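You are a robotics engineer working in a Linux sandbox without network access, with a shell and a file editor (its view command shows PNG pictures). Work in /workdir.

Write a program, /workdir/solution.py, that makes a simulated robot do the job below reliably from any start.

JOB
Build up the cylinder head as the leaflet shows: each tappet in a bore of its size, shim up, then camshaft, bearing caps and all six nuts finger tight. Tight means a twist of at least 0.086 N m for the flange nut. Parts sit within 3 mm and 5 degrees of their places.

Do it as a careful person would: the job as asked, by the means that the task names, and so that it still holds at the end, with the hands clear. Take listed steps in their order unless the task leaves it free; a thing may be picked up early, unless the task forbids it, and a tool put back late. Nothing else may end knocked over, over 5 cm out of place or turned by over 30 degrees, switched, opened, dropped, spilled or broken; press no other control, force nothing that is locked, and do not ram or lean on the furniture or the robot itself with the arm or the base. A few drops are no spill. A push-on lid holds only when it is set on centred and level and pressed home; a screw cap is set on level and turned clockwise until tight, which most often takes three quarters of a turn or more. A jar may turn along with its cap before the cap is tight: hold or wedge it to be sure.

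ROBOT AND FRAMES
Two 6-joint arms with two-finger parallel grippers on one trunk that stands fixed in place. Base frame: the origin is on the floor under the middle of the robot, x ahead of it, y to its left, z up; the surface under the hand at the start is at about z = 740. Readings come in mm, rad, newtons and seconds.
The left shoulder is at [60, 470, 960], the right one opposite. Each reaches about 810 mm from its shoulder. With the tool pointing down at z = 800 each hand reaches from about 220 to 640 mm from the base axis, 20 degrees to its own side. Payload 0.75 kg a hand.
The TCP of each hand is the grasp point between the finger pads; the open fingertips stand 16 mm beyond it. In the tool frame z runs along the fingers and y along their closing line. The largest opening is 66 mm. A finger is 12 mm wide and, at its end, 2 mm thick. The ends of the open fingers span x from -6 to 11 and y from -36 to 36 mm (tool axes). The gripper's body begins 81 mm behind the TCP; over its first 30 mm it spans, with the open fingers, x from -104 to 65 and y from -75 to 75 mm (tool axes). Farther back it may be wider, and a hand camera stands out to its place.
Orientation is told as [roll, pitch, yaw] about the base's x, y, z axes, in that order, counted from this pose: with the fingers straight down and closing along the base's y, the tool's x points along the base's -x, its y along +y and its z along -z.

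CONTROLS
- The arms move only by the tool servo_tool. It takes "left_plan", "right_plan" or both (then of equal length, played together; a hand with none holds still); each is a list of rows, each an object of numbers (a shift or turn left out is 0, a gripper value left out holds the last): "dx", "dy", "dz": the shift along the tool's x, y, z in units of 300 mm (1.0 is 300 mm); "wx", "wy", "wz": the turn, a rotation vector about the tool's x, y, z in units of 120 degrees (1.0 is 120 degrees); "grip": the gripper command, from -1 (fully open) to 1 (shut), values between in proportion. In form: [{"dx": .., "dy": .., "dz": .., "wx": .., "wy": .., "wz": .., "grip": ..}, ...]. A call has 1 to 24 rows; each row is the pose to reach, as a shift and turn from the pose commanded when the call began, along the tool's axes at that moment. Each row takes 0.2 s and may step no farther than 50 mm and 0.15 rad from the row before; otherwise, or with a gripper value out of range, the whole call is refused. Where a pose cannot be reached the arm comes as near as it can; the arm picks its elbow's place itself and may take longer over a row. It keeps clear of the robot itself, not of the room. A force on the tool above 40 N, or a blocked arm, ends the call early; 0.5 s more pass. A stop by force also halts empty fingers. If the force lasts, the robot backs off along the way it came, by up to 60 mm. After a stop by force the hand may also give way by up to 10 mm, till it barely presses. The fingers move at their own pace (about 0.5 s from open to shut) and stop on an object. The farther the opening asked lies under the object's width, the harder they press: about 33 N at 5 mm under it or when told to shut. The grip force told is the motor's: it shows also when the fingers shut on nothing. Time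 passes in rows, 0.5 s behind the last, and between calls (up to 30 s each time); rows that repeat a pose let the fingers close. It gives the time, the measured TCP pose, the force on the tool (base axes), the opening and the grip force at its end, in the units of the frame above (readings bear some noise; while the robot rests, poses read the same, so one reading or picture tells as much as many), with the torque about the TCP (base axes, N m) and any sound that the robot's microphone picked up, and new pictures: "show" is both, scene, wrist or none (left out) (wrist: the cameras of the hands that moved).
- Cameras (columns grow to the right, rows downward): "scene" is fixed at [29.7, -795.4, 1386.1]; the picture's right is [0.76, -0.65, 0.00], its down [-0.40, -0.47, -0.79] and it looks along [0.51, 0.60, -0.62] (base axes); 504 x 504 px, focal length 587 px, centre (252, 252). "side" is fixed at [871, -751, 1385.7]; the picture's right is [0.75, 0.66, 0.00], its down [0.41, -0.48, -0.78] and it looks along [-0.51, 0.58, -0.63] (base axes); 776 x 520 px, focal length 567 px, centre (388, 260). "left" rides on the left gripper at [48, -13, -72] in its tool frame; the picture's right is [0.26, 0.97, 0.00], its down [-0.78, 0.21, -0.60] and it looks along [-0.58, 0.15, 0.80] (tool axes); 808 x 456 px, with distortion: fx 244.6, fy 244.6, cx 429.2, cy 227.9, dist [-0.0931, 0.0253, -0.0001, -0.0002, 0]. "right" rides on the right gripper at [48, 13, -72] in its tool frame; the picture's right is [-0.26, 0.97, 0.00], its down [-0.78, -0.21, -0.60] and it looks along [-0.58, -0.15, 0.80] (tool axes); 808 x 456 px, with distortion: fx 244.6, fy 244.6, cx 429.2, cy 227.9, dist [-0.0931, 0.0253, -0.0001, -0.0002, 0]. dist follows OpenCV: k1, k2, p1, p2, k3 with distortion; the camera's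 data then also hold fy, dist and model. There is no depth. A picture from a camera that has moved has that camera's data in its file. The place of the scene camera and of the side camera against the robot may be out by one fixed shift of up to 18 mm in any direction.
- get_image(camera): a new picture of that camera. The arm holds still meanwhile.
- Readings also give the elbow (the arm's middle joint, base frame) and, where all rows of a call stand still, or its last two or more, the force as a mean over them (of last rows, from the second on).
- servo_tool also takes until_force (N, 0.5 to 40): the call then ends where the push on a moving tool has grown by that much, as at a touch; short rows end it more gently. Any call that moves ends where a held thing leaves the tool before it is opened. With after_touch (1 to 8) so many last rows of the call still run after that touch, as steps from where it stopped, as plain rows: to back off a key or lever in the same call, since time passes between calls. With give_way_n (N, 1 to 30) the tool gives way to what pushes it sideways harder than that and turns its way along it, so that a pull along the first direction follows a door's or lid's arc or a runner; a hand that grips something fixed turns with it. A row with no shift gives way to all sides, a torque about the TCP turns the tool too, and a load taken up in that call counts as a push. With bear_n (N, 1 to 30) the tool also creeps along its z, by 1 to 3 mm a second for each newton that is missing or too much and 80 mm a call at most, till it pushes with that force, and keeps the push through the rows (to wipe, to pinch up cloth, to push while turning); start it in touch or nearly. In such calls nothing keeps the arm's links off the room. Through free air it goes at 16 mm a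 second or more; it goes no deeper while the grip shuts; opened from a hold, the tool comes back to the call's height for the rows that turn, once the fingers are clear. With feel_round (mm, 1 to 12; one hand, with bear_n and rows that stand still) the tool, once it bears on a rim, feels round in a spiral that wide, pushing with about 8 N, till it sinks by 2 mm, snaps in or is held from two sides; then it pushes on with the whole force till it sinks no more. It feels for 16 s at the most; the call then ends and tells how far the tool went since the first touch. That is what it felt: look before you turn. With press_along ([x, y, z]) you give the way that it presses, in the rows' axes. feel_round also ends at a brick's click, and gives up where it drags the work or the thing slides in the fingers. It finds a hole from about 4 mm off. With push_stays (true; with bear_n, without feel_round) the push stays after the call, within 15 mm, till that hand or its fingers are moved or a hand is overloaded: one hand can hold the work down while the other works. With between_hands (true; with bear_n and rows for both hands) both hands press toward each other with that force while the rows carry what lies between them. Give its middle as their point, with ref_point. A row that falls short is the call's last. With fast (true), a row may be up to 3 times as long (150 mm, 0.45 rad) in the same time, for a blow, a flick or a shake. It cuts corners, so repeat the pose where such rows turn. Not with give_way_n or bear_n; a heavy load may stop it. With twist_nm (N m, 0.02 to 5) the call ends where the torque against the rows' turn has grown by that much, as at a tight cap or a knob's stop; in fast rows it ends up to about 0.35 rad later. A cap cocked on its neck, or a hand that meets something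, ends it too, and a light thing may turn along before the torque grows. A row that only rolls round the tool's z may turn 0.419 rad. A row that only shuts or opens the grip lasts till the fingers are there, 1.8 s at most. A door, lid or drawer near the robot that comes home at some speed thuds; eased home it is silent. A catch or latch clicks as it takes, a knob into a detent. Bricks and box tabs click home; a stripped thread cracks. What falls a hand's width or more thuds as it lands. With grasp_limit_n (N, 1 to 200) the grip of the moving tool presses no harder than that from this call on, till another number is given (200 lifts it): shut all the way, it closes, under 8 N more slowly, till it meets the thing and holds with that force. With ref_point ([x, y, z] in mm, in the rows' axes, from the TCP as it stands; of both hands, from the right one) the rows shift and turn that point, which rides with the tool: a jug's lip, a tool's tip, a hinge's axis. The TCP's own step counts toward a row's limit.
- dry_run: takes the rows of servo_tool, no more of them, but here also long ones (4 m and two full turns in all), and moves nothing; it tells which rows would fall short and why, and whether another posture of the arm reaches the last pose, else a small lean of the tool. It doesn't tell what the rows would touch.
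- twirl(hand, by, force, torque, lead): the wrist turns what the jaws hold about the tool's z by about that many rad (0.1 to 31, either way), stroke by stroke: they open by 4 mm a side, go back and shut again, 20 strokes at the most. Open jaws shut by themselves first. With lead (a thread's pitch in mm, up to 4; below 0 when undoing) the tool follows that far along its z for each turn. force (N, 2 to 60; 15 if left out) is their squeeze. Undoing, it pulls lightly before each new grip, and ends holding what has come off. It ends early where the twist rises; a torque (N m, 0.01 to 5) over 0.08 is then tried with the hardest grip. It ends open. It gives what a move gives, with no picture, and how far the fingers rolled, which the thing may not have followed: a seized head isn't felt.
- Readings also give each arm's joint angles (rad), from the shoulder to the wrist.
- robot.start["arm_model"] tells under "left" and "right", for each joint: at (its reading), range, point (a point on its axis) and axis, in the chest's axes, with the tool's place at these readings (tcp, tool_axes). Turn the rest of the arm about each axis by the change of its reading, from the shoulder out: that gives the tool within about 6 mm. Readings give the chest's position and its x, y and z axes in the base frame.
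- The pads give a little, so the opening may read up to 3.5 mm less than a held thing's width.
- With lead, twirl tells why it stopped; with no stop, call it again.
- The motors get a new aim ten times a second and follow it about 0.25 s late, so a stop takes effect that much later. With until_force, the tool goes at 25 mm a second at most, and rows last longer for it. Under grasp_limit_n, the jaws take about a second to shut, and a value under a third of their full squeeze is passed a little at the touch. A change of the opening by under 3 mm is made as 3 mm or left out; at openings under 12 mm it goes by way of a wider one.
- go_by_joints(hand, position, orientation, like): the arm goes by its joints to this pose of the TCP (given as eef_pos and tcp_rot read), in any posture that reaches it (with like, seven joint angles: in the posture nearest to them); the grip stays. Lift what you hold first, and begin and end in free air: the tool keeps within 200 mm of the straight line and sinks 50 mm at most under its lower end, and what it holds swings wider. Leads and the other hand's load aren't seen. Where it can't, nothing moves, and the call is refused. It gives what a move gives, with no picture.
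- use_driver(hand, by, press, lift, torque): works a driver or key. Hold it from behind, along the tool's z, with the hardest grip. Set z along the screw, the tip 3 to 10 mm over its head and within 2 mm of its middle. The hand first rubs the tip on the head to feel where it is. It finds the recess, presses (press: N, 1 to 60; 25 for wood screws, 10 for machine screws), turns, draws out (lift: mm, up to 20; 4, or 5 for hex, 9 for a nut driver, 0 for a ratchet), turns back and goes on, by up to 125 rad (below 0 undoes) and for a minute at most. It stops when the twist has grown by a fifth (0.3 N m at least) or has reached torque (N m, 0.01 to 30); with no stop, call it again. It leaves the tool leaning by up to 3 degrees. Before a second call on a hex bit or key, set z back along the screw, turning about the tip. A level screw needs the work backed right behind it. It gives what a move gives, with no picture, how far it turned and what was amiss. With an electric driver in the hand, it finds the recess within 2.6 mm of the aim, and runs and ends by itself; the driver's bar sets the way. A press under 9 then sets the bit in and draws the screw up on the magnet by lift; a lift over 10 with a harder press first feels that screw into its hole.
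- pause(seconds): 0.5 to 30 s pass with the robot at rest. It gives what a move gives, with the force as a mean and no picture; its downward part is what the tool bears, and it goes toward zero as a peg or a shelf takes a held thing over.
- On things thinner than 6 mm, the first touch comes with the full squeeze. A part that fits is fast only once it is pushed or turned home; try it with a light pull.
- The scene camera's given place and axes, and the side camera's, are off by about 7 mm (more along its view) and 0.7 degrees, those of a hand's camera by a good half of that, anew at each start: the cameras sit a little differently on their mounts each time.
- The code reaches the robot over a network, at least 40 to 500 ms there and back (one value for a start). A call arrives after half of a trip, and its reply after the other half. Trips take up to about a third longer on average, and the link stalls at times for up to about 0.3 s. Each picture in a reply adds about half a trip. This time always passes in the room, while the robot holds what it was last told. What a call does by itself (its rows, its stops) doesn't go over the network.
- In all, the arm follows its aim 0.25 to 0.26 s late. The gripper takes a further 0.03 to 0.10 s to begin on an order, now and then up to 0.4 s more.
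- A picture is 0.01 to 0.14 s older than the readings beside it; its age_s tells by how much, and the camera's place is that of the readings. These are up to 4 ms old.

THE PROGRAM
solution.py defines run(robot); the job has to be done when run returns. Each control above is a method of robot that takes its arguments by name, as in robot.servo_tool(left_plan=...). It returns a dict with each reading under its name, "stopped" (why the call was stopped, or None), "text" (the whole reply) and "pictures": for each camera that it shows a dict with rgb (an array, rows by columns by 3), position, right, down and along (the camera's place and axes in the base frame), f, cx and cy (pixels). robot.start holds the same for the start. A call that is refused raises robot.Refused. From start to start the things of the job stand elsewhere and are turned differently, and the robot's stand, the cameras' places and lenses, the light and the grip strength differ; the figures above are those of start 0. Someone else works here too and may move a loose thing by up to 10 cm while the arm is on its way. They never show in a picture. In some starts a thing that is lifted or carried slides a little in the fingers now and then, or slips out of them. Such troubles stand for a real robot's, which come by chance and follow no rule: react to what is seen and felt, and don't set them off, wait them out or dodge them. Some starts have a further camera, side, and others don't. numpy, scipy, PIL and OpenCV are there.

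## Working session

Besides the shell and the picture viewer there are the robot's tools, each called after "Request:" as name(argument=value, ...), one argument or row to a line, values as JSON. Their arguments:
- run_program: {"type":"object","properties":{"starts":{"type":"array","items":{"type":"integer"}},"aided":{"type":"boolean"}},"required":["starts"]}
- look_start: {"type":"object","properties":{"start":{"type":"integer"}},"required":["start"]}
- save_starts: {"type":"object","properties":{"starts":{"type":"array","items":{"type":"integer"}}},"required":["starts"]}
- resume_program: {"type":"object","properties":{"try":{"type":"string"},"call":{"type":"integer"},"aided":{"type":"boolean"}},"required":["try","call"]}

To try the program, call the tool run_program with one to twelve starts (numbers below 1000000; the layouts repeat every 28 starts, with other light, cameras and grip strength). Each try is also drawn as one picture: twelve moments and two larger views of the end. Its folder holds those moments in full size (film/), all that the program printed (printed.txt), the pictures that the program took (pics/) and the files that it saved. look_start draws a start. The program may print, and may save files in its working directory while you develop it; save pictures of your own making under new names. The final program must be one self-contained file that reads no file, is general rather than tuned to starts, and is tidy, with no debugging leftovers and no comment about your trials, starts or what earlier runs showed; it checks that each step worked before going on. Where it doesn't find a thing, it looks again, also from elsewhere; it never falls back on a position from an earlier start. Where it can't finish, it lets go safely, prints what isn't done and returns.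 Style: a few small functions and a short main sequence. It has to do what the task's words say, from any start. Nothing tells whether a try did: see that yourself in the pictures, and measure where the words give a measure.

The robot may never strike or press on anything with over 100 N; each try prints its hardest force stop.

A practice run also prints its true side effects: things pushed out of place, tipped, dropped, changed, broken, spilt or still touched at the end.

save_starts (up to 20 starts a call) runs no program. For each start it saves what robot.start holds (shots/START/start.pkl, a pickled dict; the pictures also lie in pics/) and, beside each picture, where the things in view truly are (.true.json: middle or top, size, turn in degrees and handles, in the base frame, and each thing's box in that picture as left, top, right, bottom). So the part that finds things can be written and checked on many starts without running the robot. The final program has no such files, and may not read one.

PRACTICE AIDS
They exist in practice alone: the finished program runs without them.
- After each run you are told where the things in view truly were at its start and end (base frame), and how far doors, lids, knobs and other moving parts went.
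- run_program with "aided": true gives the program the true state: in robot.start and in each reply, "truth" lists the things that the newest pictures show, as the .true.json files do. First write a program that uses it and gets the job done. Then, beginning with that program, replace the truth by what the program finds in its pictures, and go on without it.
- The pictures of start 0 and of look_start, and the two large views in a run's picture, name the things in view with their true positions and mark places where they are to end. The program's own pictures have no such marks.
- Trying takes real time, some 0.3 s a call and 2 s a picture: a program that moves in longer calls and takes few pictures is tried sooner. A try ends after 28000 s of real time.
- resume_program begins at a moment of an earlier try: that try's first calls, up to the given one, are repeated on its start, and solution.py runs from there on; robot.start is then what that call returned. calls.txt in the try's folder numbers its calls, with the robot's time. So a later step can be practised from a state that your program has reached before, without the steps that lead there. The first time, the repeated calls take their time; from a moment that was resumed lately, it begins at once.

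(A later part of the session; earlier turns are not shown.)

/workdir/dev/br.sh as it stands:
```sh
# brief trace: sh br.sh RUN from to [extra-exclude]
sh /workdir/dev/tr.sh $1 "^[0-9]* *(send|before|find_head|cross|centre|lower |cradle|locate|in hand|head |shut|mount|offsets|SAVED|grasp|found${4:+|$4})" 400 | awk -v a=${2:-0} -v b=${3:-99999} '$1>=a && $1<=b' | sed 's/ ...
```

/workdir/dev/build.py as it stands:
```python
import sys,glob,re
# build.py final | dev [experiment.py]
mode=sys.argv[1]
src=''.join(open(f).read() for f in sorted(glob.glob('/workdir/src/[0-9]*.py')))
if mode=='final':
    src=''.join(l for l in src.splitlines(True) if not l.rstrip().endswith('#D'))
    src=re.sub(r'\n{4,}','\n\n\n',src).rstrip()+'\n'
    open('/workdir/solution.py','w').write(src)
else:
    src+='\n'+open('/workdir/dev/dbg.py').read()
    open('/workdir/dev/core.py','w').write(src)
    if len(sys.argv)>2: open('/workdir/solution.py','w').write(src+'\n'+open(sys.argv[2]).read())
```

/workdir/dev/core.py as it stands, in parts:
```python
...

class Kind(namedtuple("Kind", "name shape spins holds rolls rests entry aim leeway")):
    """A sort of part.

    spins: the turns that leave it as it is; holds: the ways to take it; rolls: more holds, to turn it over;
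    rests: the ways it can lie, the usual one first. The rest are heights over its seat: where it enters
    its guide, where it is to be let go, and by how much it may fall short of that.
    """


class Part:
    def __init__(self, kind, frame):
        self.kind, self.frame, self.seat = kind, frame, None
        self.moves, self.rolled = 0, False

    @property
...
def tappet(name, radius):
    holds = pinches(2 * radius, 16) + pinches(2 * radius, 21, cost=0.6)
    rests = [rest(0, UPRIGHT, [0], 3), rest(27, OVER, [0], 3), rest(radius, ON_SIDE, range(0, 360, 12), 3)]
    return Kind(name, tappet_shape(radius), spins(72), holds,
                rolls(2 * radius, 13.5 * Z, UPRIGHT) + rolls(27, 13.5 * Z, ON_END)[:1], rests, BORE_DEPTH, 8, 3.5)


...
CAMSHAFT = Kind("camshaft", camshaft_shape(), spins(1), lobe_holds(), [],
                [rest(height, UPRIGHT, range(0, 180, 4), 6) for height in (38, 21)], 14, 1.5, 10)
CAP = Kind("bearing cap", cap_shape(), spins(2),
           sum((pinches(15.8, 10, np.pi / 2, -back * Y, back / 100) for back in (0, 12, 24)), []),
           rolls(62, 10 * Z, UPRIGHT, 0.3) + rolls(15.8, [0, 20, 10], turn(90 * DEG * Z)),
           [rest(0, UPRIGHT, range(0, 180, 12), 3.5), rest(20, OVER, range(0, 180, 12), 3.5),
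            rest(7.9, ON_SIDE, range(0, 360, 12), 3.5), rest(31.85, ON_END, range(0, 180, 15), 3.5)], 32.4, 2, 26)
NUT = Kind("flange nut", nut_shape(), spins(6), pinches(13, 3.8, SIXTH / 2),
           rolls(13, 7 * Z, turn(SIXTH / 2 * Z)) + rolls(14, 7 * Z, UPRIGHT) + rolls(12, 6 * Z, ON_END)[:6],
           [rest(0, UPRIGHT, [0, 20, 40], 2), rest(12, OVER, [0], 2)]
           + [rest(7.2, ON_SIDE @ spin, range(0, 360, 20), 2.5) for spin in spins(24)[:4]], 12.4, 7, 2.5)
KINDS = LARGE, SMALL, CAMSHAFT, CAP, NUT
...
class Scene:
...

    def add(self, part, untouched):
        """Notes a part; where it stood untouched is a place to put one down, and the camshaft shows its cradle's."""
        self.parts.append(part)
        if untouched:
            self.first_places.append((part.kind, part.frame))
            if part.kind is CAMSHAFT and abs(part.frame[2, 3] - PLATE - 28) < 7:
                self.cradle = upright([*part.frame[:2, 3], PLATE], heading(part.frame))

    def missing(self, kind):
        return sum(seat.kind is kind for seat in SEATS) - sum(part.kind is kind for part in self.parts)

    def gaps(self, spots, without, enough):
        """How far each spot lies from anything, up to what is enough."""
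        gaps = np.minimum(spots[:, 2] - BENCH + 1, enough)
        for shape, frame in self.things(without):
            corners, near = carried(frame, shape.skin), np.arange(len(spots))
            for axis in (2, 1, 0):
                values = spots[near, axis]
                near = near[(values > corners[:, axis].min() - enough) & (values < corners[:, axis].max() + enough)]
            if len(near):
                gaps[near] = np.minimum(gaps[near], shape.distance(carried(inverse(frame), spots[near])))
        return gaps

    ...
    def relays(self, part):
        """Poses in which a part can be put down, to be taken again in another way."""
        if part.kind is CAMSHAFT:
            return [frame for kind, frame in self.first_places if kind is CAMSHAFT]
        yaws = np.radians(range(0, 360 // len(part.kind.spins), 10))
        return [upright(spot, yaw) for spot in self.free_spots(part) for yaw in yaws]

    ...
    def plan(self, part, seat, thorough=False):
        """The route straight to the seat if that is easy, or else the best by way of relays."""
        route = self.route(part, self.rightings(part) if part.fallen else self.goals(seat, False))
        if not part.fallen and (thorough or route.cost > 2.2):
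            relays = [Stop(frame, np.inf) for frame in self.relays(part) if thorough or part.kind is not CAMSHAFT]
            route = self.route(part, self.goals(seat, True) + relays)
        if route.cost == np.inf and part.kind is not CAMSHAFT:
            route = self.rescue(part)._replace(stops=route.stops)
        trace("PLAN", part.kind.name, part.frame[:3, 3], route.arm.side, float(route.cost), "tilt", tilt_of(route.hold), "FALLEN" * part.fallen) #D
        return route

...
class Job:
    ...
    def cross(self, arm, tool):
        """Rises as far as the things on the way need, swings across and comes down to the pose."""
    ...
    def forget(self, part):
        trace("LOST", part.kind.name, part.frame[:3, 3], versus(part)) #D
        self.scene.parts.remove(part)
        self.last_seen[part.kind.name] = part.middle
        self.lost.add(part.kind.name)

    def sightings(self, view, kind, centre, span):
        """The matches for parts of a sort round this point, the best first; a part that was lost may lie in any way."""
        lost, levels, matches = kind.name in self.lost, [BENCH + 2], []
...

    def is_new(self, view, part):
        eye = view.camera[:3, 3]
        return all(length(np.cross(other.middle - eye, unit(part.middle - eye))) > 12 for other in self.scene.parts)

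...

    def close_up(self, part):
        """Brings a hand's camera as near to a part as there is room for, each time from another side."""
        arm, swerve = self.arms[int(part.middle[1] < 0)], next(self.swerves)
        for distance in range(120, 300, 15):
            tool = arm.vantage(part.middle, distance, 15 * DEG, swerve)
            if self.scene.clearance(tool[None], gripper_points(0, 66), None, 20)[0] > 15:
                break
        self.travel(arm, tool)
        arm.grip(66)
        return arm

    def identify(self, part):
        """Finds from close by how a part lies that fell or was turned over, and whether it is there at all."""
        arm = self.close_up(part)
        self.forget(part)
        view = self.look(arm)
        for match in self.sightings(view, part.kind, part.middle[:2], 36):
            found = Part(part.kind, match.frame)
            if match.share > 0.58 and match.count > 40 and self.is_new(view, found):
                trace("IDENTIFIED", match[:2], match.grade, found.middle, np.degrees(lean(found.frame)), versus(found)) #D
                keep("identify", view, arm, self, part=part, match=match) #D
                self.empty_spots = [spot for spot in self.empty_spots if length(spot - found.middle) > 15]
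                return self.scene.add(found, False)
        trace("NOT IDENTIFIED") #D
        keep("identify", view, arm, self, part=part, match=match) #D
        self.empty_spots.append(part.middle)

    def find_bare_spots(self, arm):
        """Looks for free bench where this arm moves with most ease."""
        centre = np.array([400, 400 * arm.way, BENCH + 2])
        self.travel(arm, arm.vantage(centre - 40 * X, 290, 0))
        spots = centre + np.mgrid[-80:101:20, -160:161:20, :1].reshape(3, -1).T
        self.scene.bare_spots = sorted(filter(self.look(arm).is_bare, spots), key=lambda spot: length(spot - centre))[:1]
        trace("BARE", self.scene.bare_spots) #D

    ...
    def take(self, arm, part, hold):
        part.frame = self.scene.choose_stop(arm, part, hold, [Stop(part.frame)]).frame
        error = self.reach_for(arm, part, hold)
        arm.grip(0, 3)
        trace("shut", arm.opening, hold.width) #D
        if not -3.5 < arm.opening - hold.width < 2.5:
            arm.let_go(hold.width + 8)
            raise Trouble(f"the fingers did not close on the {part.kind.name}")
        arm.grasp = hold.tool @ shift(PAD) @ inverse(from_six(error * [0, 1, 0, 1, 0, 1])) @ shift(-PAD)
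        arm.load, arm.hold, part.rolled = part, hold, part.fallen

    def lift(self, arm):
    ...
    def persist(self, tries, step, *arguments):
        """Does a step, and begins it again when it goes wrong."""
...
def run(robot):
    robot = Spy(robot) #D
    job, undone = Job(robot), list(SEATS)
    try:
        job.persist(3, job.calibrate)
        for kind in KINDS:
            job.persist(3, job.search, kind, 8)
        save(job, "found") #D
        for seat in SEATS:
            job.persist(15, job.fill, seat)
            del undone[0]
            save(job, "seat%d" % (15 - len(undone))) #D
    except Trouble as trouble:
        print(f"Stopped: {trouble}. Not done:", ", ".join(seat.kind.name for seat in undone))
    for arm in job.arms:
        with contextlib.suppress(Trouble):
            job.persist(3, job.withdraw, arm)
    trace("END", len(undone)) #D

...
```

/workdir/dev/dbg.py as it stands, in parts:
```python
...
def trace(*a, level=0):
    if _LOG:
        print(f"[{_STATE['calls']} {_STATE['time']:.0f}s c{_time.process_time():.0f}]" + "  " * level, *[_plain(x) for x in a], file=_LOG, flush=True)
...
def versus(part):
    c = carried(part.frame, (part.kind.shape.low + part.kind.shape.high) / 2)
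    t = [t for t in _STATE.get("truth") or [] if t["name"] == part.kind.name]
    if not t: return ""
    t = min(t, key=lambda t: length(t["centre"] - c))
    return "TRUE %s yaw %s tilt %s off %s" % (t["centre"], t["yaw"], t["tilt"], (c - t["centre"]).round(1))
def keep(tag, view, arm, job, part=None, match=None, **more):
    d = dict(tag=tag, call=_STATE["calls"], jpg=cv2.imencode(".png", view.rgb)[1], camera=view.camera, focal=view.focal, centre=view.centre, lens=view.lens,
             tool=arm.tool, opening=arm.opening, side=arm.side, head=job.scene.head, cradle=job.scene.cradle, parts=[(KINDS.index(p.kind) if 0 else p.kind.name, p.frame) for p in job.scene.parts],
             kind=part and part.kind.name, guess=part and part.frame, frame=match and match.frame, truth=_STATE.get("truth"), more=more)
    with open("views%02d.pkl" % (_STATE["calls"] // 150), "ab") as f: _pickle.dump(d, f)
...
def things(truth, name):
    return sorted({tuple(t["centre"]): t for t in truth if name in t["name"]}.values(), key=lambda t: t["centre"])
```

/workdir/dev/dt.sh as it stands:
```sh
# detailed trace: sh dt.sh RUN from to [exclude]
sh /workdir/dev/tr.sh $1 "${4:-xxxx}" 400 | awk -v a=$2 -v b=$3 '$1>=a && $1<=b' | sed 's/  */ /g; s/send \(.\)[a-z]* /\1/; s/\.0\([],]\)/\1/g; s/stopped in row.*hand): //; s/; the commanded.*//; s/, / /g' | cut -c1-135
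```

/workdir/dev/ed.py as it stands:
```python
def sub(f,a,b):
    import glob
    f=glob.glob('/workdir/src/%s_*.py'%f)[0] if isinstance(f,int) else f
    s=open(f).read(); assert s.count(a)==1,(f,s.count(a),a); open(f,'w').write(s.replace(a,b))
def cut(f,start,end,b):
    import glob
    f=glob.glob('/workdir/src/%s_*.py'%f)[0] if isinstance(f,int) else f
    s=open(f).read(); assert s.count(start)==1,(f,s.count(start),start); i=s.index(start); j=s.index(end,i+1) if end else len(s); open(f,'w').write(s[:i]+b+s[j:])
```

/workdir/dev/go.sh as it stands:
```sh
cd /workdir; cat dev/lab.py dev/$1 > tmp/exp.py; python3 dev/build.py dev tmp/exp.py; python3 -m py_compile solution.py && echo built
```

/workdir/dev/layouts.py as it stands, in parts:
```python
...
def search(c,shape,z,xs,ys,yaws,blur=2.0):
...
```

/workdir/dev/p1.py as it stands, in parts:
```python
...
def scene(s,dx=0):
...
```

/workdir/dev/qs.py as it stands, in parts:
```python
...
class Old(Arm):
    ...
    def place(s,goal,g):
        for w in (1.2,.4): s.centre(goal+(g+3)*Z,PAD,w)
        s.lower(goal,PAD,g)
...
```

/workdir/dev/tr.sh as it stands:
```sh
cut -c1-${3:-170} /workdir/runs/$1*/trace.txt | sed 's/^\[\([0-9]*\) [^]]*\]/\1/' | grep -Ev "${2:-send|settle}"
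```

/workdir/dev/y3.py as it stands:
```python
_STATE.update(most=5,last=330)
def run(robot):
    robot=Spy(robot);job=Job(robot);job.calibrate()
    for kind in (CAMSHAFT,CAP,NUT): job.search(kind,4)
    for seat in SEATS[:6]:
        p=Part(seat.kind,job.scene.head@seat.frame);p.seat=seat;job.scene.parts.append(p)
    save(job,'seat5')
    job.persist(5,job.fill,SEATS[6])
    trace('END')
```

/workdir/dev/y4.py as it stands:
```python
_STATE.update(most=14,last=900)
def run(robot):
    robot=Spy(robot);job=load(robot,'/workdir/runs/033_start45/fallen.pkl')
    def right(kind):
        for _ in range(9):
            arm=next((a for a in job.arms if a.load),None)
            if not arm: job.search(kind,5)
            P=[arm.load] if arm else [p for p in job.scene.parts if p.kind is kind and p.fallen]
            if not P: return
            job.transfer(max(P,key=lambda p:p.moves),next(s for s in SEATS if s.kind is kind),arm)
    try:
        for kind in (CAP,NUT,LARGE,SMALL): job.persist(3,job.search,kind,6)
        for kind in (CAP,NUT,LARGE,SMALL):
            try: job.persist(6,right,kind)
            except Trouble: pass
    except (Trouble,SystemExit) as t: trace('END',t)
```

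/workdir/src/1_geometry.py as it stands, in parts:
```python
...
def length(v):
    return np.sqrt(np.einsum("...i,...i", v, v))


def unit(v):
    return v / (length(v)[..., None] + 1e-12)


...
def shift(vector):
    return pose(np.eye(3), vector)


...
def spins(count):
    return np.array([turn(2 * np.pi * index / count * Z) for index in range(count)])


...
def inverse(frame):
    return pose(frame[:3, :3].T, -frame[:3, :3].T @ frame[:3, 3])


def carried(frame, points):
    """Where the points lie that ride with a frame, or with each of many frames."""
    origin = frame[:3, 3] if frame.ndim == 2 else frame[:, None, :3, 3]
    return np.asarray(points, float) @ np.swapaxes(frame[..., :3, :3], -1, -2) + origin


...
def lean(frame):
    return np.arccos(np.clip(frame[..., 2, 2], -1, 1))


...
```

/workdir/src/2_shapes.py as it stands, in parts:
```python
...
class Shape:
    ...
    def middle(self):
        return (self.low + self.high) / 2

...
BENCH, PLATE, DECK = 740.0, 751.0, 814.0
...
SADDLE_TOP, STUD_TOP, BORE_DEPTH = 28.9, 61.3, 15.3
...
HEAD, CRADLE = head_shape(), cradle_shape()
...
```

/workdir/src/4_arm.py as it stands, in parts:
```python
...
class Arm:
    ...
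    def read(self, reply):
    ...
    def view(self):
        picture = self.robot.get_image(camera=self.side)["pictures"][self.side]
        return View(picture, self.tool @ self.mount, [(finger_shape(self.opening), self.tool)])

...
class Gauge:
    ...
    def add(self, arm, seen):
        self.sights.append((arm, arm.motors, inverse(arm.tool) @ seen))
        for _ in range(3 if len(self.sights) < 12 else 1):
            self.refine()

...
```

```bash
cd /workdir && sh dev/dt.sh 039_start85 425 545 "^[0-9]* *(send|cross|centre|lower |head |in hand)" | head -70
```

```text
425 lowered [-1.1 0.1 -0 0.7 1.4 -3.9]
428 inspect (149 0.77) [-2.8 -0 -0.1 0 0.1 -0.1] TRUE [400 -91 842] yaw -90.0 tilt 116 off [-3. 3.3 -1.4]
428 SAVED seat6 428
428 PLAN bearing cap [223 -232.3 744.7] right 1.24 tilt 10 
435 locate (54 0.32) [0 0 -0.4 5 -8.9 -1.5]
435 LOST bearing cap [223 -232.3 744.7] TRUE [450 -435 754] yaw -118.0 tilt 0 off [-227. 202.7 0.7]
435 TROUBLE the bearing cap is not where it was
439 found bearing cap (46 0.85) 16.29 [345.2 -225.9 843.3] 95.31 TRUE [450 -435 754] yaw -118.0 tilt 0 off [-104.8 209.1 89.3]
441 LOST bearing cap [342.8 -216.2 844.3] TRUE [450 -435 754] yaw -118.0 tilt 0 off [-104.8 209.1 89.3]
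442 IDENTIFIED (48 0.69) 11.6 [372.5 -260.9 861.1] 89.84 TRUE [450 -435 754] yaw -118.0 tilt 0 off [-77.5 174.1 107.1]
444 BARE []
444 PLAN bearing cap [372.7 -250.9 861.1] right 1.85 tilt -50 FALLEN
448 locate (41 0.25) [1 1.9 2.9 0.8 -2.4 -1.6]
448 LOST bearing cap [372.7 -250.9 861.1] TRUE [450 -435 754] yaw -118.0 tilt 0 off [-77.5 174.1 107.1]
448 TROUBLE the bearing cap is not where it was
451 found bearing cap (36 0.56) 9.23 [365.1 -244.7 822.4] 89.67 TRUE [450 -435 754] yaw -118.0 tilt 0 off [-84.9 190.3 68.4]
453 LOST bearing cap [365.1 -234.7 822.4] TRUE [450 -435 754] yaw -118.0 tilt 0 off [-84.9 190.3 68.4]
454 IDENTIFIED (43 0.63) 3.69 [381.8 -235.2 859.3] 82.01 TRUE [450 -435 754] yaw -118.0 tilt 0 off [-68.2 199.8 105.3]
457 BARE []
457 PLAN bearing cap [391.6 -234.4 857.9] left inf tilt 0 FALLEN
457 LOST bearing cap [391.6 -234.4 857.9] TRUE [450 -435 754] yaw -118.0 tilt 0 off [-68.2 199.8 105.3]
457 TROUBLE no way to bring the bearing cap to its place
460 found bearing cap (40 0.57) 8.76 [382.6 -273.1 859.9] 90.46 TRUE [450 -435 754] yaw -118.0 tilt 0 off [-67.4 161.9 105.9]
462 LOST bearing cap [383 -263.1 860] TRUE [450 -435 754] yaw -118.0 tilt 0 off [-67.4 161.9 105.9]
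463 IDENTIFIED (41 0.69) 11.85 [369.3 -249.7 859.9] 90.61 TRUE [450 -435 754] yaw -118.0 tilt 0 off [-80.7 185.3 105.9]
465 BARE []
465 PLAN bearing cap [369.3 -239.7 860] right 2.6 tilt -50 FALLEN
469 locate (60 0.37) [1.8 17.5 -7.4 -6 -8.7 -12.1]
469 LOST bearing cap [369.3 -239.7 860] TRUE [450 -435 754] yaw -118.0 tilt 0 off [-80.7 185.3 105.9]
469 TROUBLE the bearing cap is not where it was
472 found bearing cap (38 0.7) 11.37 [343.3 -283.8 882.3] 85.92 TRUE [450 -435 754] yaw -118.0 tilt 0 off [-106.7 151.2 128.3]
475 LOST bearing cap [343.9 -273.8 881.5] TRUE [450 -435 754] yaw -118.0 tilt 0 off [-106.7 151.2 128.3]
476 NOT IDENTIFIED
478 found bearing cap (47 0.87) 11.9 [364.7 -245 851.1] 93.27 TRUE [450 -435 754] yaw -118.0 tilt 0 off [-85.3 190. 97.1]
480 LOST bearing cap [354.8 -245.2 851.6] TRUE [450 -435 754] yaw -118.0 tilt 0 off [-85.3 190. 97.1]
481 IDENTIFIED (46 0.66) 10.7 [366.6 -256.5 859.3] 88.5 TRUE [450 -435 754] yaw -118.0 tilt 0 off [-83.4 178.5 105.3]
483 BARE []
483 PLAN bearing cap [367 -246.6 859.1] right 2.66 tilt 30 FALLEN
487 locate (60 0.38) [-0.7 3.4 -5.2 0.6 9.5 3.1]
487 LOST bearing cap [367 -246.6 859.1] TRUE [450 -435 754] yaw -118.0 tilt 0 off [-83.4 178.5 105.3]
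487 TROUBLE the bearing cap is not where it was
490 found bearing cap (42 0.78) 12.23 [265.3 -259.8 772.8] 91.21 TRUE [450 -435 754] yaw -118.0 tilt 0 off [-184.7 175.2 18.8]
492 LOST bearing cap [255.3 -260 773] TRUE [450 -435 754] yaw -118.0 tilt 0 off [-184.7 175.2 18.8]
493 NOT IDENTIFIED
495 found bearing cap (41 0.59) 9.88 [494.3 -253.4 854.6] 93.31 TRUE [450 -435 754] yaw -118.0 tilt 0 off [ 44.3 181.6 100.6]
497 LOST bearing cap [493.3 -243.5 855.2] TRUE [450 -435 754] yaw -118.0 tilt 0 off [ 44.3 181.6 100.6]
498 NOT IDENTIFIED
500 found bearing cap (47 0.67) 10.22 [366.7 -245.3 855.1] 88.84 TRUE [450 -435 754] yaw -118.0 tilt 0 off [-83.3 189.7 101.1]
502 LOST bearing cap [366.6 -235.3 854.9] TRUE [450 -435 754] yaw -118.0 tilt 0 off [-83.3 189.7 101.1]
503 IDENTIFIED (41 0.76) 13.46 [373.5 -257 853.5] 88.93 TRUE [450 -435 754] yaw -118.0 tilt 0 off [-76.5 178. 99.5]
506 BARE []
506 PLAN bearing cap [373.7 -267 853.3] right 1.89 tilt -50 FALLEN
510 locate (47 0.22) [1.7 8.9 4.5 8 5.4 -5.4]
510 LOST bearing cap [373.7 -267 853.3] TRUE [450 -435 754] yaw -118.0 tilt 0 off [-76.5 178. 99.5]
510 TROUBLE the bearing cap is not where it was
515 found bearing cap (36 0.67) 10.86 [343.2 -303.7 884.4] 91.67 TRUE [450 -435 754] yaw -118.0 tilt 0 off [-106.8 131.3 130.4]
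519 LOST bearing cap [333.2 -304 884.7] TRUE [450 -435 754] yaw -118.0 tilt 0 off [-106.8 131.3 130.4]
520 NOT IDENTIFIED
522 found bearing cap (38 0.7) 13.22 [420.4 -398.6 770] 91.62 TRUE [450 -435 754] yaw -118.0 tilt 0 off [-29.6 36.4 16. ]
524 LOST bearing cap [411.7 -393.8 770.3] TRUE [450 -435 754] yaw -118.0 tilt 0 off [-29.6 36.4 16. ]
525 IDENTIFIED (92 1.0) 47.63 [448.9 -432.7 752.7] 0.62 TRUE [450 -435 754] yaw -118.0 tilt 0 off [-1.1 2.3 -1.3]
525 PLAN bearing cap [448.9 -432.6 742.7] right 1.21 tilt -15 
529 locate (92 1.0) [-0 -0 -0.1 -0.1 -0.1 -0.4]
532 locate (92 1.0) [0 -0 -0.1 0.1 -0.2 -0.1]
537 locate (92 1.0) [0 -0 -0 0 -0 0.2]
537 grasp error [-0.3 -0.3 -0.2 -1.1 0.8 -0.6] TRUE [450 -435 754] yaw -118.0 tilt 0 off [-1.4 2.6 -1.5]
538 shut 15.7 15.8
540 STOP seat [397.4 -199.9 842.5] lean 0.0 0 hand 15.6 15.0
```

```bash
cd /workdir && cat > tmp/a.py <<'E'
import re,glob,numpy as np,collections
num=lambda s:[float(x) for x in s.replace(',',' ').split()]
R=collections.defaultdict(list)
for f in sorted(glob.glob('/workdir/runs/03[0-9]*/trace.txt')):
    L=open(f).read().splitlines();lost=set()
    for i,l in enumerate(L):
        if ' LOST ' in l: kind=l.split(' LOST ')[1][:5];lost.add(kind)
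        m=re.search(r'(found (.....).*|\] IDENTIFIED) \(([^)]*)\) (\S+) \[([^\]]*)\] (\S+) TRUE.*tilt (\S+) off \[([^\]]*)\]',l)
        if m:
            k=m.group(2) or kind;tag='id' if not m.group(2) else 'lost' if k in lost else 'first'
            c,s=num(m.group(3));ok=np.linalg.norm(num(m.group(8))[:2])<15
            R[k,tag,bool(ok)].append((round(float(m.group(4))),int(c),s,round(float(m.group(6))/90)))
for k in sorted(R):
    a=sorted(R[k]);print(k,len(a),' '.join('%d/%d/%.2f%s'%(g,c,s,'uLo'[t]) for g,c,s,t in (a[:9] if k[2] else a[-9:])))
E
dev/py ../tmp/a.py; grep -E "found|survey" runs/039_start85/trace.txt | head -18 | cut -c1-150
```

```text
('beari', 'first', False) 1 7/49/0.71u
('beari', 'first', True) 113 17/51/0.94u 22/46/1.00u 22/46/1.00u 22/51/1.00u 22/53/1.00u 23/68/1.00u 23/70/0.97u 23/87/0.95u 25/54/1.00u
('beari', 'id', False) 5 4/43/0.63L 11/46/0.66L 12/41/0.69L 12/48/0.69L 13/41/0.76L
('beari', 'id', True) 14 20/66/0.72u 29/70/1.00L 31/90/0.98u 32/70/1.00L 36/90/1.00u 38/92/1.00u 39/91/0.95o 40/92/1.00u 40/92/1.00u
('beari', 'lost', False) 10 9/40/0.57L 10/41/0.59L 10/47/0.67L 11/36/0.67L 11/38/0.70L 12/42/0.78L 12/47/0.87L 13/38/0.70L 16/46/0.85L
('beari', 'lost', True) 10 23/45/1.00L 27/76/0.83u 29/78/0.85u 32/92/1.00u 33/70/1.00L 39/92/1.00u 39/92/1.00u 43/92/1.00u 45/92/1.00u
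('camsh', 'first', True) 38 8/255/0.68u 12/208/0.69u 13/178/0.67u 15/182/0.74u 16/157/0.77o 19/147/0.69u 21/257/0.68u 22/198/0.62u 24/191/0.68u
('camsh', 'lost', True) 19 10/158/0.74L 17/194/0.72u 22/147/0.75u 27/144/0.84u 35/170/0.74u 35/200/0.77u 35/205/0.78u 36/201/0.77u 36/204/0.78u
('flang', 'first', True) 228 1/64/0.76u 1/68/0.81u 1/69/0.82u 2/69/0.82u 2/72/0.86u 3/62/0.74u 3/63/0.75u 3/73/0.87u 4/59/0.70u
('flang', 'id', False) 12 3/47/0.63L 4/47/0.68L 4/49/0.58L 4/102/0.61L 6/66/0.67L 6/144/0.68L 9/100/0.65L 10/119/0.66L 14/57/0.84L
('flang', 'id', True) 25 7/42/0.64u 7/44/0.68u 9/80/0.71L 12/65/0.89o 12/71/0.97o 12/80/0.95u 13/55/0.71L 13/58/0.75L 14/56/0.74L
('flang', 'lost', False) 24 13/126/0.69L 14/148/0.70L 15/123/0.77L 17/79/0.78L 17/80/0.67L 18/118/0.65L 19/120/0.55L 19/127/0.58L 20/83/0.58L
('flang', 'lost', True) 34 4/42/0.55L 5/39/0.59o 5/50/0.64L 5/53/0.68L 6/48/0.62L 6/50/0.66L 6/60/0.71u 6/69/0.63L 7/48/0.63L
('large', 'first', True) 114 9/79/0.82u 10/48/0.96u 10/59/0.87u 11/49/0.91u 13/77/0.82u 13/79/0.89u 13/89/0.93u 15/83/0.88u 17/81/0.86u
('large', 'id', False) 5 0/43/0.72L 1/41/0.66L 2/42/0.70L 2/43/0.72L 3/41/0.67L
('large', 'id', True) 31 5/50/0.66o 7/55/0.72o 7/55/0.73o 9/50/0.86L 9/59/0.75o 9/62/0.77o 9/66/0.82o 10/47/0.84L 10/60/0.75o
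('large', 'lost', False) 14 6/36/0.60L 6/42/0.70L 6/43/0.55u 8/39/0.63L 8/41/0.68L 8/46/0.74L 9/40/0.67L 9/41/0.66L 9/42/0.69L
('large', 'lost', True) 31 8/55/0.75o 9/58/0.77o 9/61/0.80o 10/49/0.82L 10/59/0.78o 12/40/0.70u 12/64/0.78o 12/68/0.83o 12/71/0.87o
('small', 'first', True) 114 -4/69/0.72u -2/71/0.74u -1/70/0.73u 0/79/0.82u 0/80/0.83u 1/77/0.80u 1/78/0.81u 2/76/0.78u 3/84/0.88u
('small', 'id', True) 19 11/45/0.78L 14/59/0.98L 14/70/0.85o 18/53/0.90u 19/76/0.88u 20/73/0.91o 20/80/0.89u 21/59/0.92u 22/79/0.89u
('small', 'lost', False) 10 7/38/0.61L 7/40/0.65L 9/51/0.57u 10/46/0.74L 11/47/0.77L 13/43/0.74L 13/44/0.72L 17/48/0.77L 18/48/0.77L
('small', 'lost', True) 16 11/54/0.87L 15/55/0.89L 18/52/1.00u 19/61/0.98L 21/91/0.97u 23/71/0.85o 25/63/0.88o 28/93/0.99u 29/89/0.95u
[38 60s c6] found large tappet (84, 0.98) 34.2 [343.8 293.9 755.6] 0.01 TRUE [347.0, 291.0, 757.0] yaw -100.0 tilt 0 off [-3.2  2.9 -1.4]
[38 60s c6] found large tappet (84, 0.95) 31.45 [331.5 224.6 756.1] 0.01 TRUE [335.0, 222.0, 757.0] yaw -100.0 tilt 0 off [-3.5  2.6 -0.9]
[38 60s c6] found large tappet (90, 0.98) 28.17 [404.6 283.3 756.4] 0.03 TRUE [408.0, 280.0, 757.0] yaw -100.0 tilt 0 off [-3.4  3.3 -0.6]
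[38 60s c6] found small tappet (90, 0.98) 21.95 [393.4 213.6 755.1] 0.01 TRUE [396.0, 211.0, 757.0] yaw -100.0 tilt 0 off [-2.6  2.6 -1.9]
[38 60s c6] found small tappet (85, 0.9) 12.39 [455.5 202.7 754.4] 0.01 TRUE [457.0, 200.0, 757.0] yaw -100.0 tilt 0 off [-1.5  2.7 -2.6]
[38 60s c6] found small tappet (80, 0.85) 10.67 [466.5 272.4 755.4] 0.01 TRUE [469.0, 269.0, 757.0] yaw -100.0 tilt 0 off [-2.5  3.4 -1.6]
[49 178s c123] found bearing cap (49, 0.71) 6.51 [223 -232.3 754.7] 0.06 TRUE [450.0, -435.0, 754.0] yaw -118.0 tilt 0 off [-227.   202.7    0.7]
[49 178s c124] found flange nut (78, 0.93) 25.11 [340.4 -374.6 747.7] 0.01 TRUE [340.0, -375.0, 750.0] yaw -118.0 tilt 0 off [ 0.4  0.4 -2.3]
[49 178s c124] found flange nut (79, 0.94) 21.44 [381.4 -396.5 747.7] 0.01 TRUE [380.0, -397.0, 750.0] yaw -118.0 tilt 0 off [ 1.4  0.5 -2.3]
[55 213s c158] found camshaft (190, 0.79) 41.77 [542.5 -144.2 762.2] 122.88 TRUE [543.0, -148.0, 763.0] yaw -94.0 tilt 123 off [-0.5  3.8 -0.8]
[57 239s c161] found bearing cap (92, 1.0) 46.59 [422.4 -484.3 752] 0.04 TRUE [422.0, -486.0, 754.0] yaw -118.0 tilt 0 off [ 0.4  1.7 -2. ]
[57 239s c161] found bearing cap (92, 1.0) 45.96 [395.2 -535.9 751.6] 0.01 TRUE [395.0, -537.0, 754.0] yaw -118.0 tilt 0 off [ 0.2  1.1 -2.4]
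[57 239s c162] found flange nut (73, 0.87) 24.71 [311.7 -425.1 748.5] 0.01 TRUE [312.0, -426.0, 750.0] yaw -118.0 tilt 0 off [-0.3  0.9 -1.5]
[57 239s c162] found flange nut (74, 0.88) 23.41 [284.4 -476.7 747.9] 0.01 TRUE [285.0, -478.0, 750.0] yaw -118.0 tilt 0 off [-0.6  1.3 -2.1]
[57 239s c162] found flange nut (84, 1.0) 21.34 [353 -447.6 746.7] 0.01 TRUE [353.0, -448.0, 750.0] yaw -118.0 tilt 0 off [-0.   0.4 -3.3]
[57 239s c162] found flange nut (83, 0.99) 20.94 [325.2 -499.1 747.1] 0.02 TRUE [325.0, -499.0, 750.0] yaw -118.0 tilt 0 off [ 0.2 -0.1 -2.9]
[57 239s c162] SAVED found 57
[439 911s c394] found bearing cap (46, 0.85) 16.29 [345.2 -225.9 843.3] 95.31 TRUE [450.0, -435.0, 754.0] yaw -118.0 tilt 0 off [-104.8  209.1   89.3]
```

```bash
cd /workdir && cat dev/dbg.py; cat dev/res.sh
```

```text
import pickle as _pickle, time as _time, os as _os
np.set_printoptions(precision=2, suppress=True, linewidth=250)
_LOG = open("trace.txt", "w") if _os.path.exists("solution.py") and "runs" in _os.getcwd() else None
_STATE = dict(calls=0, t0=_time.time(), time=0, pics=0)
def _plain(x):
    if isinstance(x, (float, np.floating)): return round(float(x), 2)
    if isinstance(x, np.integer): return int(x)
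    if isinstance(x, np.ndarray): return "[" + " ".join("%g" % round(float(v), 1) for v in x.ravel()) + "]"
    if isinstance(x, (tuple, list)): return type(x)(_plain(v) for v in x) if type(x) in (tuple, list) else x
    return x
def trace(*a, level=0):
    if _LOG:
        print(f"[{_STATE['calls']} {_STATE['time']:.0f}s c{_time.process_time():.0f}]" + "  " * level, *[_plain(x) for x in a], file=_LOG, flush=True)
class Spy:
    def __init__(s, robot): s.robot, s.start, s.Refused, s.truth = robot, robot.start, robot.Refused, robot.start.get("truth")
    def __getattr__(s, name):
        if _STATE["calls"] > _STATE.get("last", 1e9) + 100: raise SystemExit("too many calls")
        def call(**kw):
            r = getattr(s.robot, name)(**kw); _STATE["calls"] += 1; _STATE["time"] = r.get("time", _STATE["time"])
            if r.get("truth"): s.truth = _STATE["truth"] = r["truth"]
            if r.get("pictures"): _STATE["pics"] = _STATE["calls"]
            if any("reach" in k for k in r): trace("!! reach", [k for k in r if "reach" in k])
            if r.get("stopped"): trace("!! stopped", r["stopped"])
            if "sound" in r.get("text", "") or "heard" in r.get("text", ""): trace("!! sound", [l for l in r["text"].split("\n") if "sound" in l or "heard" in l])
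            return r
        return call
def deviation(a, b): return (to_six(inverse(a) @ b) * [57.3, 57.3, 57.3, 1, 1, 1]).round(1)
def tilt_of(h): return round(np.degrees(np.arctan2(-h.tool[2,0],-h.tool[2,2])))
def versus(part):
    c = carried(part.frame, (part.kind.shape.low + part.kind.shape.high) / 2)
    t = [t for t in _STATE.get("truth") or [] if t["name"] == part.kind.name]
    if not t: return ""
    t = min(t, key=lambda t: length(t["centre"] - c))
    return "TRUE %s yaw %s tilt %s off %s" % (t["centre"], t["yaw"], t["tilt"], (c - t["centre"]).round(1))
def keep(tag, view, arm, job, part=None, match=None, **more):
    d = dict(tag=tag, call=_STATE["calls"], jpg=cv2.imencode(".png", view.rgb)[1], camera=view.camera, focal=view.focal, centre=view.centre, lens=view.lens,
             tool=arm.tool, opening=arm.opening, side=arm.side, head=job.scene.head, cradle=job.scene.cradle, parts=[(KINDS.index(p.kind) if 0 else p.kind.name, p.frame) for p in job.scene.parts],
             kind=part and part.kind.name, guess=part and part.frame, frame=match and match.frame, truth=_STATE.get("truth"), more=more)
    with open("views%02d.pkl" % (_STATE["calls"] // 150), "ab") as f: _pickle.dump(d, f)
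def kept(folder, lo=0, hi=9999):
    import glob
    out = []
    for name in sorted(glob.glob(folder + "/views*.pkl")):
      with open(name, "rb") as f:
        while True:
            try: d = _pickle.load(f)
            except EOFError: break
            if not lo <= d.get("call", 0) <= hi: continue
            v = View(dict(rgb=cv2.imdecode(d["jpg"], 1), f=d["focal"][0], fy=d["focal"][1], cx=d["centre"][0] + .5, cy=d["centre"][1] + .5, dist=d["lens"]), d["camera"])
            if "tool" in d: v.blinds = [(finger_shape(d["opening"]), d["tool"])]
            if "parts" in d: v.blinds += [(HEAD, d["head"])] + [(KIND[n].shape, F) for n, F in d["parts"]]
            v.info = d; out.append(v)
    return out
def drawn(view, items, k=1, box=None):
    im = cv2.resize(view.rgb[..., ::-1], None, fx=k, fy=k, interpolation=cv2.INTER_CUBIC)
    for shape, frame in items:
        for p in view.edges(shape, frame)[1]:
            cv2.circle(im, tuple((((p + .5) * k - .5) * 16).round().astype(int).tolist()), 12 if k < 2 else 20, (255, 0, 255), -1, cv2.LINE_AA, 4)
    if box is not None:
        c = np.clip(view.pixels(np.array(box[0], float)), box[1], view.size - box[1]); x0, y0 = ((c - box[1]) * k).astype(int); n = int(2 * box[1] * k)
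        im = im[y0:y0 + n, x0:x0 + n].copy()
    return im
KIND = {k.name: k for k in KINDS}
def save(job, name):
    d = dict(arms=[{k: getattr(a, k) for k in ("offsets", "command", "mount", "astray")} for a in job.arms], head=job.scene.head, cradle=job.scene.cradle, job={k: getattr(job, k) for k in ("last_seen", "lost")}, bare=job.scene.bare_spots, firsts=[(k.name, f) for k, f in job.scene.first_places],
             parts=[{**vars(p), "kind": p.kind.name, "seat": next((i for i, s in enumerate(SEATS) if s is p.seat), None)} for p in job.scene.parts], calls=_STATE["calls"])
    _pickle.dump(d, open("%s.pkl" % name, "wb")); trace("SAVED", name, _STATE["calls"])
def load(robot, path):
    d = _pickle.load(open(path, "rb"))
    robot.start.setdefault("pictures", {})
    for s in ("left", "right"): robot.start["pictures"].setdefault(s, dict(right=X, down=Y, along=Z, position=Z))
    job = Job(robot); arms = job.arms; _STATE["calls"] = d["calls"]
    for a, v in zip(arms, d["arms"]): vars(a).update(v)
    job.scene.head = d["head"]; job.scene.cradle = d["cradle"]; job.scene.bare_spots = d.get("bare", []); vars(job).update(d["job"]); job.scene.first_places = [(KIND[k], f) for k, f in d["firsts"]]
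    for v in d["parts"]:
        p = Part(KIND[v["kind"]], v["frame"]); vars(p).update({**v, "kind": p.kind, "seat": None if v["seat"] is None else SEATS[v["seat"]]}); job.scene.parts.append(p)
    return job
def _troubled(job, trouble):
    _STATE["troubles"] = _STATE.get("troubles", 0) + 1
    r = job.arms[0].robot.get_image(camera="scene")
    if _STATE["troubles"] > _STATE.get("most", 12) or _STATE["calls"] > _STATE.get("last", 2000): raise SystemExit("too many troubles")
Job.troubled = _troubled
def things(truth, name):
    return sorted({tuple(t["centre"]): t for t in truth if name in t["name"]}.values(), key=lambda t: t["centre"])
# sh res.sh FOLDER STATE first last most calls [extra.py]
cat > /workdir/dev/y4.py <<F
_STATE.update(most=$5,last=$6)
def run(robot):
    robot=Spy(robot);job=load(robot,'/workdir/runs/$1/$2.pkl')
    try:
        for i in range($3,$4):
            job.persist(15,job.fill,SEATS[i]);save(job,'seat%d'%i)
    except (Trouble,SystemExit) as t: trace('END',t)
F
[ -n "$7" ] && cat /workdir/dev/$7 >> /workdir/dev/y4.py
sh /workdir/dev/go.sh y4.py; grep "SAVED $2 " /workdir/runs/$1/trace.txt
```

```bash
cd /workdir && cat > tmp/e.py <<'E'
from ed import *
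sub(5,'''"name shape spins holds rolls rests entry aim leeway")):''','''"name shape spins holds rolls rests faint entry aim leeway")):''')
sub(5,'''    rests: the ways it can lie, the usual one first. The rest are heights over its seat: where it enters
    its guide, where it is to be let go, and by how much it may fall short of that.
''','''    rests: the ways it can lie, the usual one first; faint: the grade that other things reach in its place.
    The rest are heights over its seat: where it enters its guide, where it is to be let go, and by how much
    it may fall short of that.
''')
sub(5,'''    def __init__(self, kind, frame):
        self.kind, self.frame, self.seat = kind, frame, None
        self.moves, self.rolled = 0, False
''','''    """A part; one that was found after a loss is doubtful until the fingers have closed on it."""

    def __init__(self, kind, frame, doubtful=False):
        self.kind, self.frame, self.doubtful = kind, frame, doubtful
        self.seat, self.moves, self.rolled = None, 0, False
''')
sub(5,"rests, BORE_DEPTH, 8, 3.5)","rests, 4, BORE_DEPTH, 8, 3.5)")
sub(5,"for height in (38, 21)], 14, 1.5, 10)","for height in (38, 21)], -np.inf, 14, 1.5, 10)")
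sub(5,"3.5)], 32.4, 2, 26)","3.5)], 15, 32.4, 2, 26)")
sub(5,"spins(24)[:4]], 12.4, 7, 2.5)","spins(24)[:4]], 4.5, 12.4, 7, 4.5)")
sub(6,'''    def add(self, part, untouched):
        """Notes a part; where it stood untouched is a place to put one down, and the camshaft shows its cradle's."""
        self.parts.append(part)
        if untouched:
''','''    def add(self, part):
        """Notes a part; where it stood untouched is a place to put one down, and the camshaft shows its cradle's."""
        self.parts.append(part)
        if not part.doubtful:
''')
sub(6,'''    def gaps(self, spots''','''    def top_under(self, point):
        """The height of the deck, the cradle's plate or the bench, whichever lies under this point."""
        return max((frame[2, 3] for shape, frame in self.things() if shape in (HEAD, CRADLE)
                    and np.all(np.abs(carried(inverse(frame), point))[:2] < shape.high[:2])), default=BENCH)

    def settle(self, part, eye):
        """Brings a cap or nut that seems sunk in a top up to it, along the line of sight."""
        shape, ray = part.kind.shape, eye - part.middle
        sunk = self.top_under(part.middle) + min(shape.high - shape.low) / 2 - part.middle[2]
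        if part.kind in (CAP, NUT) and 0 < sunk < 18:
            part.frame = shift(sunk * ray / ray[2]) @ part.frame

    def gaps(self, spots''')
sub(6,'''or else the best by way of relays."""
''','''or else the best by way of relays."""
        self.settle(part, part.middle + Z)
''')
sub(7,'''        self.last_seen[part.kind.name] = part.middle
        self.lost.add(part.kind.name)
''','''        self.lost.add(part.kind.name)
        if not part.doubtful:
            self.last_seen[part.kind.name] = part.middle
''')
cut(7,"    def is_new(self, view, part):","    def close_up(",'''    def candidates(self, view, kind, centre, span):
        """The matches, each with its part, that are no known part and do not hang in the air."""
        eye = view.camera[:3, 3]
        for match in self.sightings(view, kind, centre, span):
            part = Part(kind, match.frame, kind.name in self.lost)
            self.scene.settle(part, eye)
            aside = [length(np.cross(other.middle - eye, unit(part.middle - eye))) for other in self.scene.parts]
            if (min(aside, default=np.inf) > 12 and (part.middle[2] < DECK - 20 or self.scene.top_under(part.middle) > DECK - 20)
                    and (match.grade > kind.faint or kind is not CAP and not part.doubtful)):
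                yield match, part

    def survey(self, view, centre):
        """Adds the parts that stand round this point and are not known yet."""
        for kind in filter(self.scene.missing, KINDS):
            doubtful = kind.name in self.lost and kind is not CAMSHAFT
            share, count = (0.53, 140) if kind is CAMSHAFT else (0.55, 35) if doubtful else (0.7, 44)
            for match, part in self.candidates(view, kind, centre, 150):
                failures = sum(length(part.middle - spot) < 15 for spot in self.empty_spots)
                if match.share > share + 0.07 * failures and match.count > count and self.scene.missing(kind):
                    trace("found", kind.name, match[:2], match.grade, part.middle, np.degrees(lean(part.frame)), versus(part)) #D
                    self.scene.add(part)
                    if doubtful:
                        self.identify(part)
                        break

''')
cut(7,"        for match in self.sightings(view, part.kind, part.middle[:2], 36):","    def find_bare_spots",'''        for match, found in self.candidates(view, part.kind, part.middle[:2], 36):
            if match.share > 0.58 and match.count > 40:
                trace("IDENTIFIED", match[:2], match.grade, found.middle, np.degrees(lean(found.frame)), versus(found)) #D
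                keep("identify", view, arm, self, part=part, match=match) #D
                self.empty_spots = [spot for spot in self.empty_spots if length(spot - found.middle) > 15]
                return self.scene.add(found)
        trace("NOT IDENTIFIED") #D
        keep("identify", view, arm, self, part=part) #D
        self.empty_spots.append(part.middle)

''')
sub(7,"        arm.load, arm.hold, part.rolled = part, hold, part.fallen\n","        arm.load, arm.hold, part.rolled, part.doubtful = part, hold, part.fallen, False\n")
sub(7,"job.persist(15, job.fill, seat)","job.persist(24, job.fill, seat)")
E
dev/py ../tmp/e.py; python3 dev/build.py dev; grep -n "is_new\|\.add(" src/*.py dev/p*.py dev/y9.py dev/y3.py| grep -v gauge; for r in 101:90:135 101:270:300 85:770:800 108:620:650; do IFS=: read a b c <<< $r; echo "== $a"; sh dev/br.sh 039_start$a $b $c; done
```

```text
src/7_job.py:118:        self.lost.add(part.kind.name)
src/7_job.py:156:                    self.scene.add(part)
src/7_job.py:182:                return self.scene.add(found)
== 101
95 !! stopped the held thing left the tool
95 TROUBLE the held thing left the tool
96 LOST large tappet [494.6 368.4 775.6] T[487, 373, 757] 0
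104 LOST large tappet [492.4 370.4 741.2] T[487, 373, 757] 0
105 IDENTIFIED (85, 0.94) 28.28 [491.1 368.5 757.2] 0.28 T[487, 373, 757] 0
105 PLAN large tappet [491.1 368.6 743.7] left 1.21 tilt -20 
118 STOP seat [504.6 12.1 806.3] lean 0.0 0 hand 19.99 20.0
119 !! stopped the held thing left the tool
119 !! sound ['heard: thud']
119 TROUBLE the held thing left the tool
120 LOST large tappet [491.8 369.8 887.2] T[485, 382, 757] 0
128 LOST large tappet [490.9 378.5 741.2] T[485, 382, 757] 0
129 IDENTIFIED (82, 0.91) 26.88 [489.8 378.3 757.2] 0.6 T[485, 382, 757] 0
129 PLAN large tappet [489.7 378.4 743.7] left 1.21 tilt -20 
== 101
270 inspect (65, 0.9) [-0.1 -0.2 -0 -0 -0.1 -0.6] T[500, -128, 811] 0
270 PLAN small tappet [475.1 301.7 741.6] left 2.47 tilt -10 
276 LOST small tappet [475.1 301.7 741.6] T[412, 335, 757] 0
276 TROUBLE the small tappet is not where it was
282 LOST small tappet [415.9 331.5 766.3] T[412, 335, 757] 0
283 IDENTIFIED (82, 0.91) 23.46 [416.1 332 757.2] 0.46 T[412, 335, 757] 0
283 PLAN small tappet [416.2 332 743.7] left 2.47 tilt -10 
297 STOP relay [471.8 32.4 813.6] lean 0.0 0 hand 9.29 10.0
== 85
771 inspect (40, 0.95) [-1.7 0.7 -13 -0.2 -0.6 0.5] T[423, -202, 868] 0
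771 PLAN flange nut [381.4 -396.5 741.7] right 1.07 tilt -10 
776 LOST flange nut [381.4 -396.5 741.7] T[353, -448, 750] 0
776 TROUBLE the flange nut is not where it was
782 LOST flange nut [428.8 -485.2 740.6] T[427, -486, 750] 0
783 IDENTIFIED (74, 0.88) 28.97 [426.7 -483.5 749.1] 1.9 T[427, -486, 750] 0
783 PLAN flange nut [311.7 -425.1 742.5] right 1.1 tilt -20 
797 STOP seat [420.1 -107.8 867.5] lean 0.0 0 hand 20.36 20.0
== 108
624 LOST flange nut [393.3 -376.2 741.5] T[447, -383, 750] 0
624 TROUBLE the flange nut is not where it was
630 LOST flange nut [452.4 -382.6 741.3] T[447, -383, 750] 0
631 IDENTIFIED (75, 0.89) 20.07 [451.7 -382.5 748.5] 1.95 T[447, -383, 750] 0
631 PLAN flange nut [451.9 -382.4 742.5] right 1.04 tilt -5 
646 STOP seat [476.7 -159.7 867.8] lean 0.0 0 hand 3.36 5.0
```

```bash
cd /workdir && grep -h " inspect " runs/03[69]*/trace.txt | grep "811.0\]" | sed 's/.*tilt \([0-9]*\).*/\1/' | sort | uniq -c; python3 dev/build.py final && cp solution.py tmp/final.py && wc tmp/final.py && awk 'length>120{print FILENAME":"FNR": "length": "$0}' tmp/final.py | cut -c13- ; python3 - <<'E'
import ast,collections,re
s=open('/workdir/tmp/final.py').read()
w=collections.Counter(re.findall(r'[A-Za-z_]\w*',s))
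t=ast.parse(s)
names={n.name for n in ast.walk(t) if isinstance(n,(ast.FunctionDef,ast.ClassDef))}|{n.id for n in ast.walk(t) if isinstance(n,ast.Name)}|{n.attr for n in ast.walk(t) if isinstance(n,ast.Attribute) and isinstance(n.ctx,ast.Store)}
print([n for n in names if w[n]==1])
for f in ast.walk(t):
    if isinstance(f,ast.FunctionDef):
        st={n.id for n in ast.walk(f) if isinstance(n,ast.Name) and isinstance(n.ctx,ast.Store)}|{a.arg for a in f.args.args}
        ld={n.id for n in ast.walk(f) if isinstance(n,ast.Name) and isinstance(n.ctx,ast.Load)}
        if st-ld-{'_'}: print(f.name,st-ld)
        if f.end_lineno-f.lineno>22: print('long',f.name,f.end_lineno-f.lineno)
E
```

```text
    138 0
 1701 11137 87850 tmp/final.py
:162: 121:             self.line(start, end, np.cross(normal, unit(end - start)), normal, SHINY, round(length(end - start) / pitch))
:173: 123:                 self.edges.append(np.r_[radius * out + height * Z, along, inward, unit(out - 0.15 * Z * (sign < 0)), sign])
:454: 125:         slopes = cv2.remap(self.slopes(brightness, 1.5), self.pixels(patch)[None].astype(np.float32), None, cv2.INTER_LINEAR)
:485: 121:         profile += cv2.remap(grey, spots.astype(np.float32), None, cv2.INTER_LINEAR, borderMode=cv2.BORDER_REPLICATE) / 3
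:571: 123:     """Finds a thing close to one of the guesses; a tipped or an unlikely pose counts only if it matches clearly better."""
:585: 124:     plain = best(fit([(view, shape)], guess, spread, reaches, pivot) for reaches in ((2, 2, 2), (4, 3, 2, 2), (8, 5, 3, 2)))
:1175: 123:         return [Stop(upright(spot, yaw * DEG) @ shift(carried(way, shape.middle) * [-1, -1, 0]) @ way, cost, tips=not cost)
:1176: 125:                 for spot in (self.bare_spots + self.free_spots(part))[:2] for yaw in range(0, 360, 20) for way, cost in ways]
:1241: 123:             efforts = [self.effort(arm, raised(frames @ hold.tool, height), hold.width, nut, 0) for height in (0, NUT.aim)]
:1375: 122:                 matches += [match for match in found if kind is CAMSHAFT or abs(match.frame[2, 3] - frames[0, 2, 3]) < 18]
:1385: 129:             if (min(aside, default=np.inf) > 12 and (part.middle[2] < DECK - 20 or self.scene.top_under(part.middle) > DECK - 20)
:1429: 121:         self.scene.bare_spots = sorted(filter(self.look(arm).is_bare, spots), key=lambda spot: length(spot - centre))[:1]
:1440: 128:             self.travel(arm, arm.vantage(np.r_[centre, BENCH + 15], 255, 10 * DEG, next(self.swerves) * (kind is not CAMSHAFT)))
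:1555: 127:             if part.frame[2, 3] - (self.drift @ frame)[2, 3] < (part.kind.leeway if stop.guided else 10 if part.rolled else 5):
['Exception', 'map', 'dict', 'enumerate', 'tuple', 'set', 'print', 'reversed']
long head_shape 27
long fit 28
long transfer 24
long tighten 23
```

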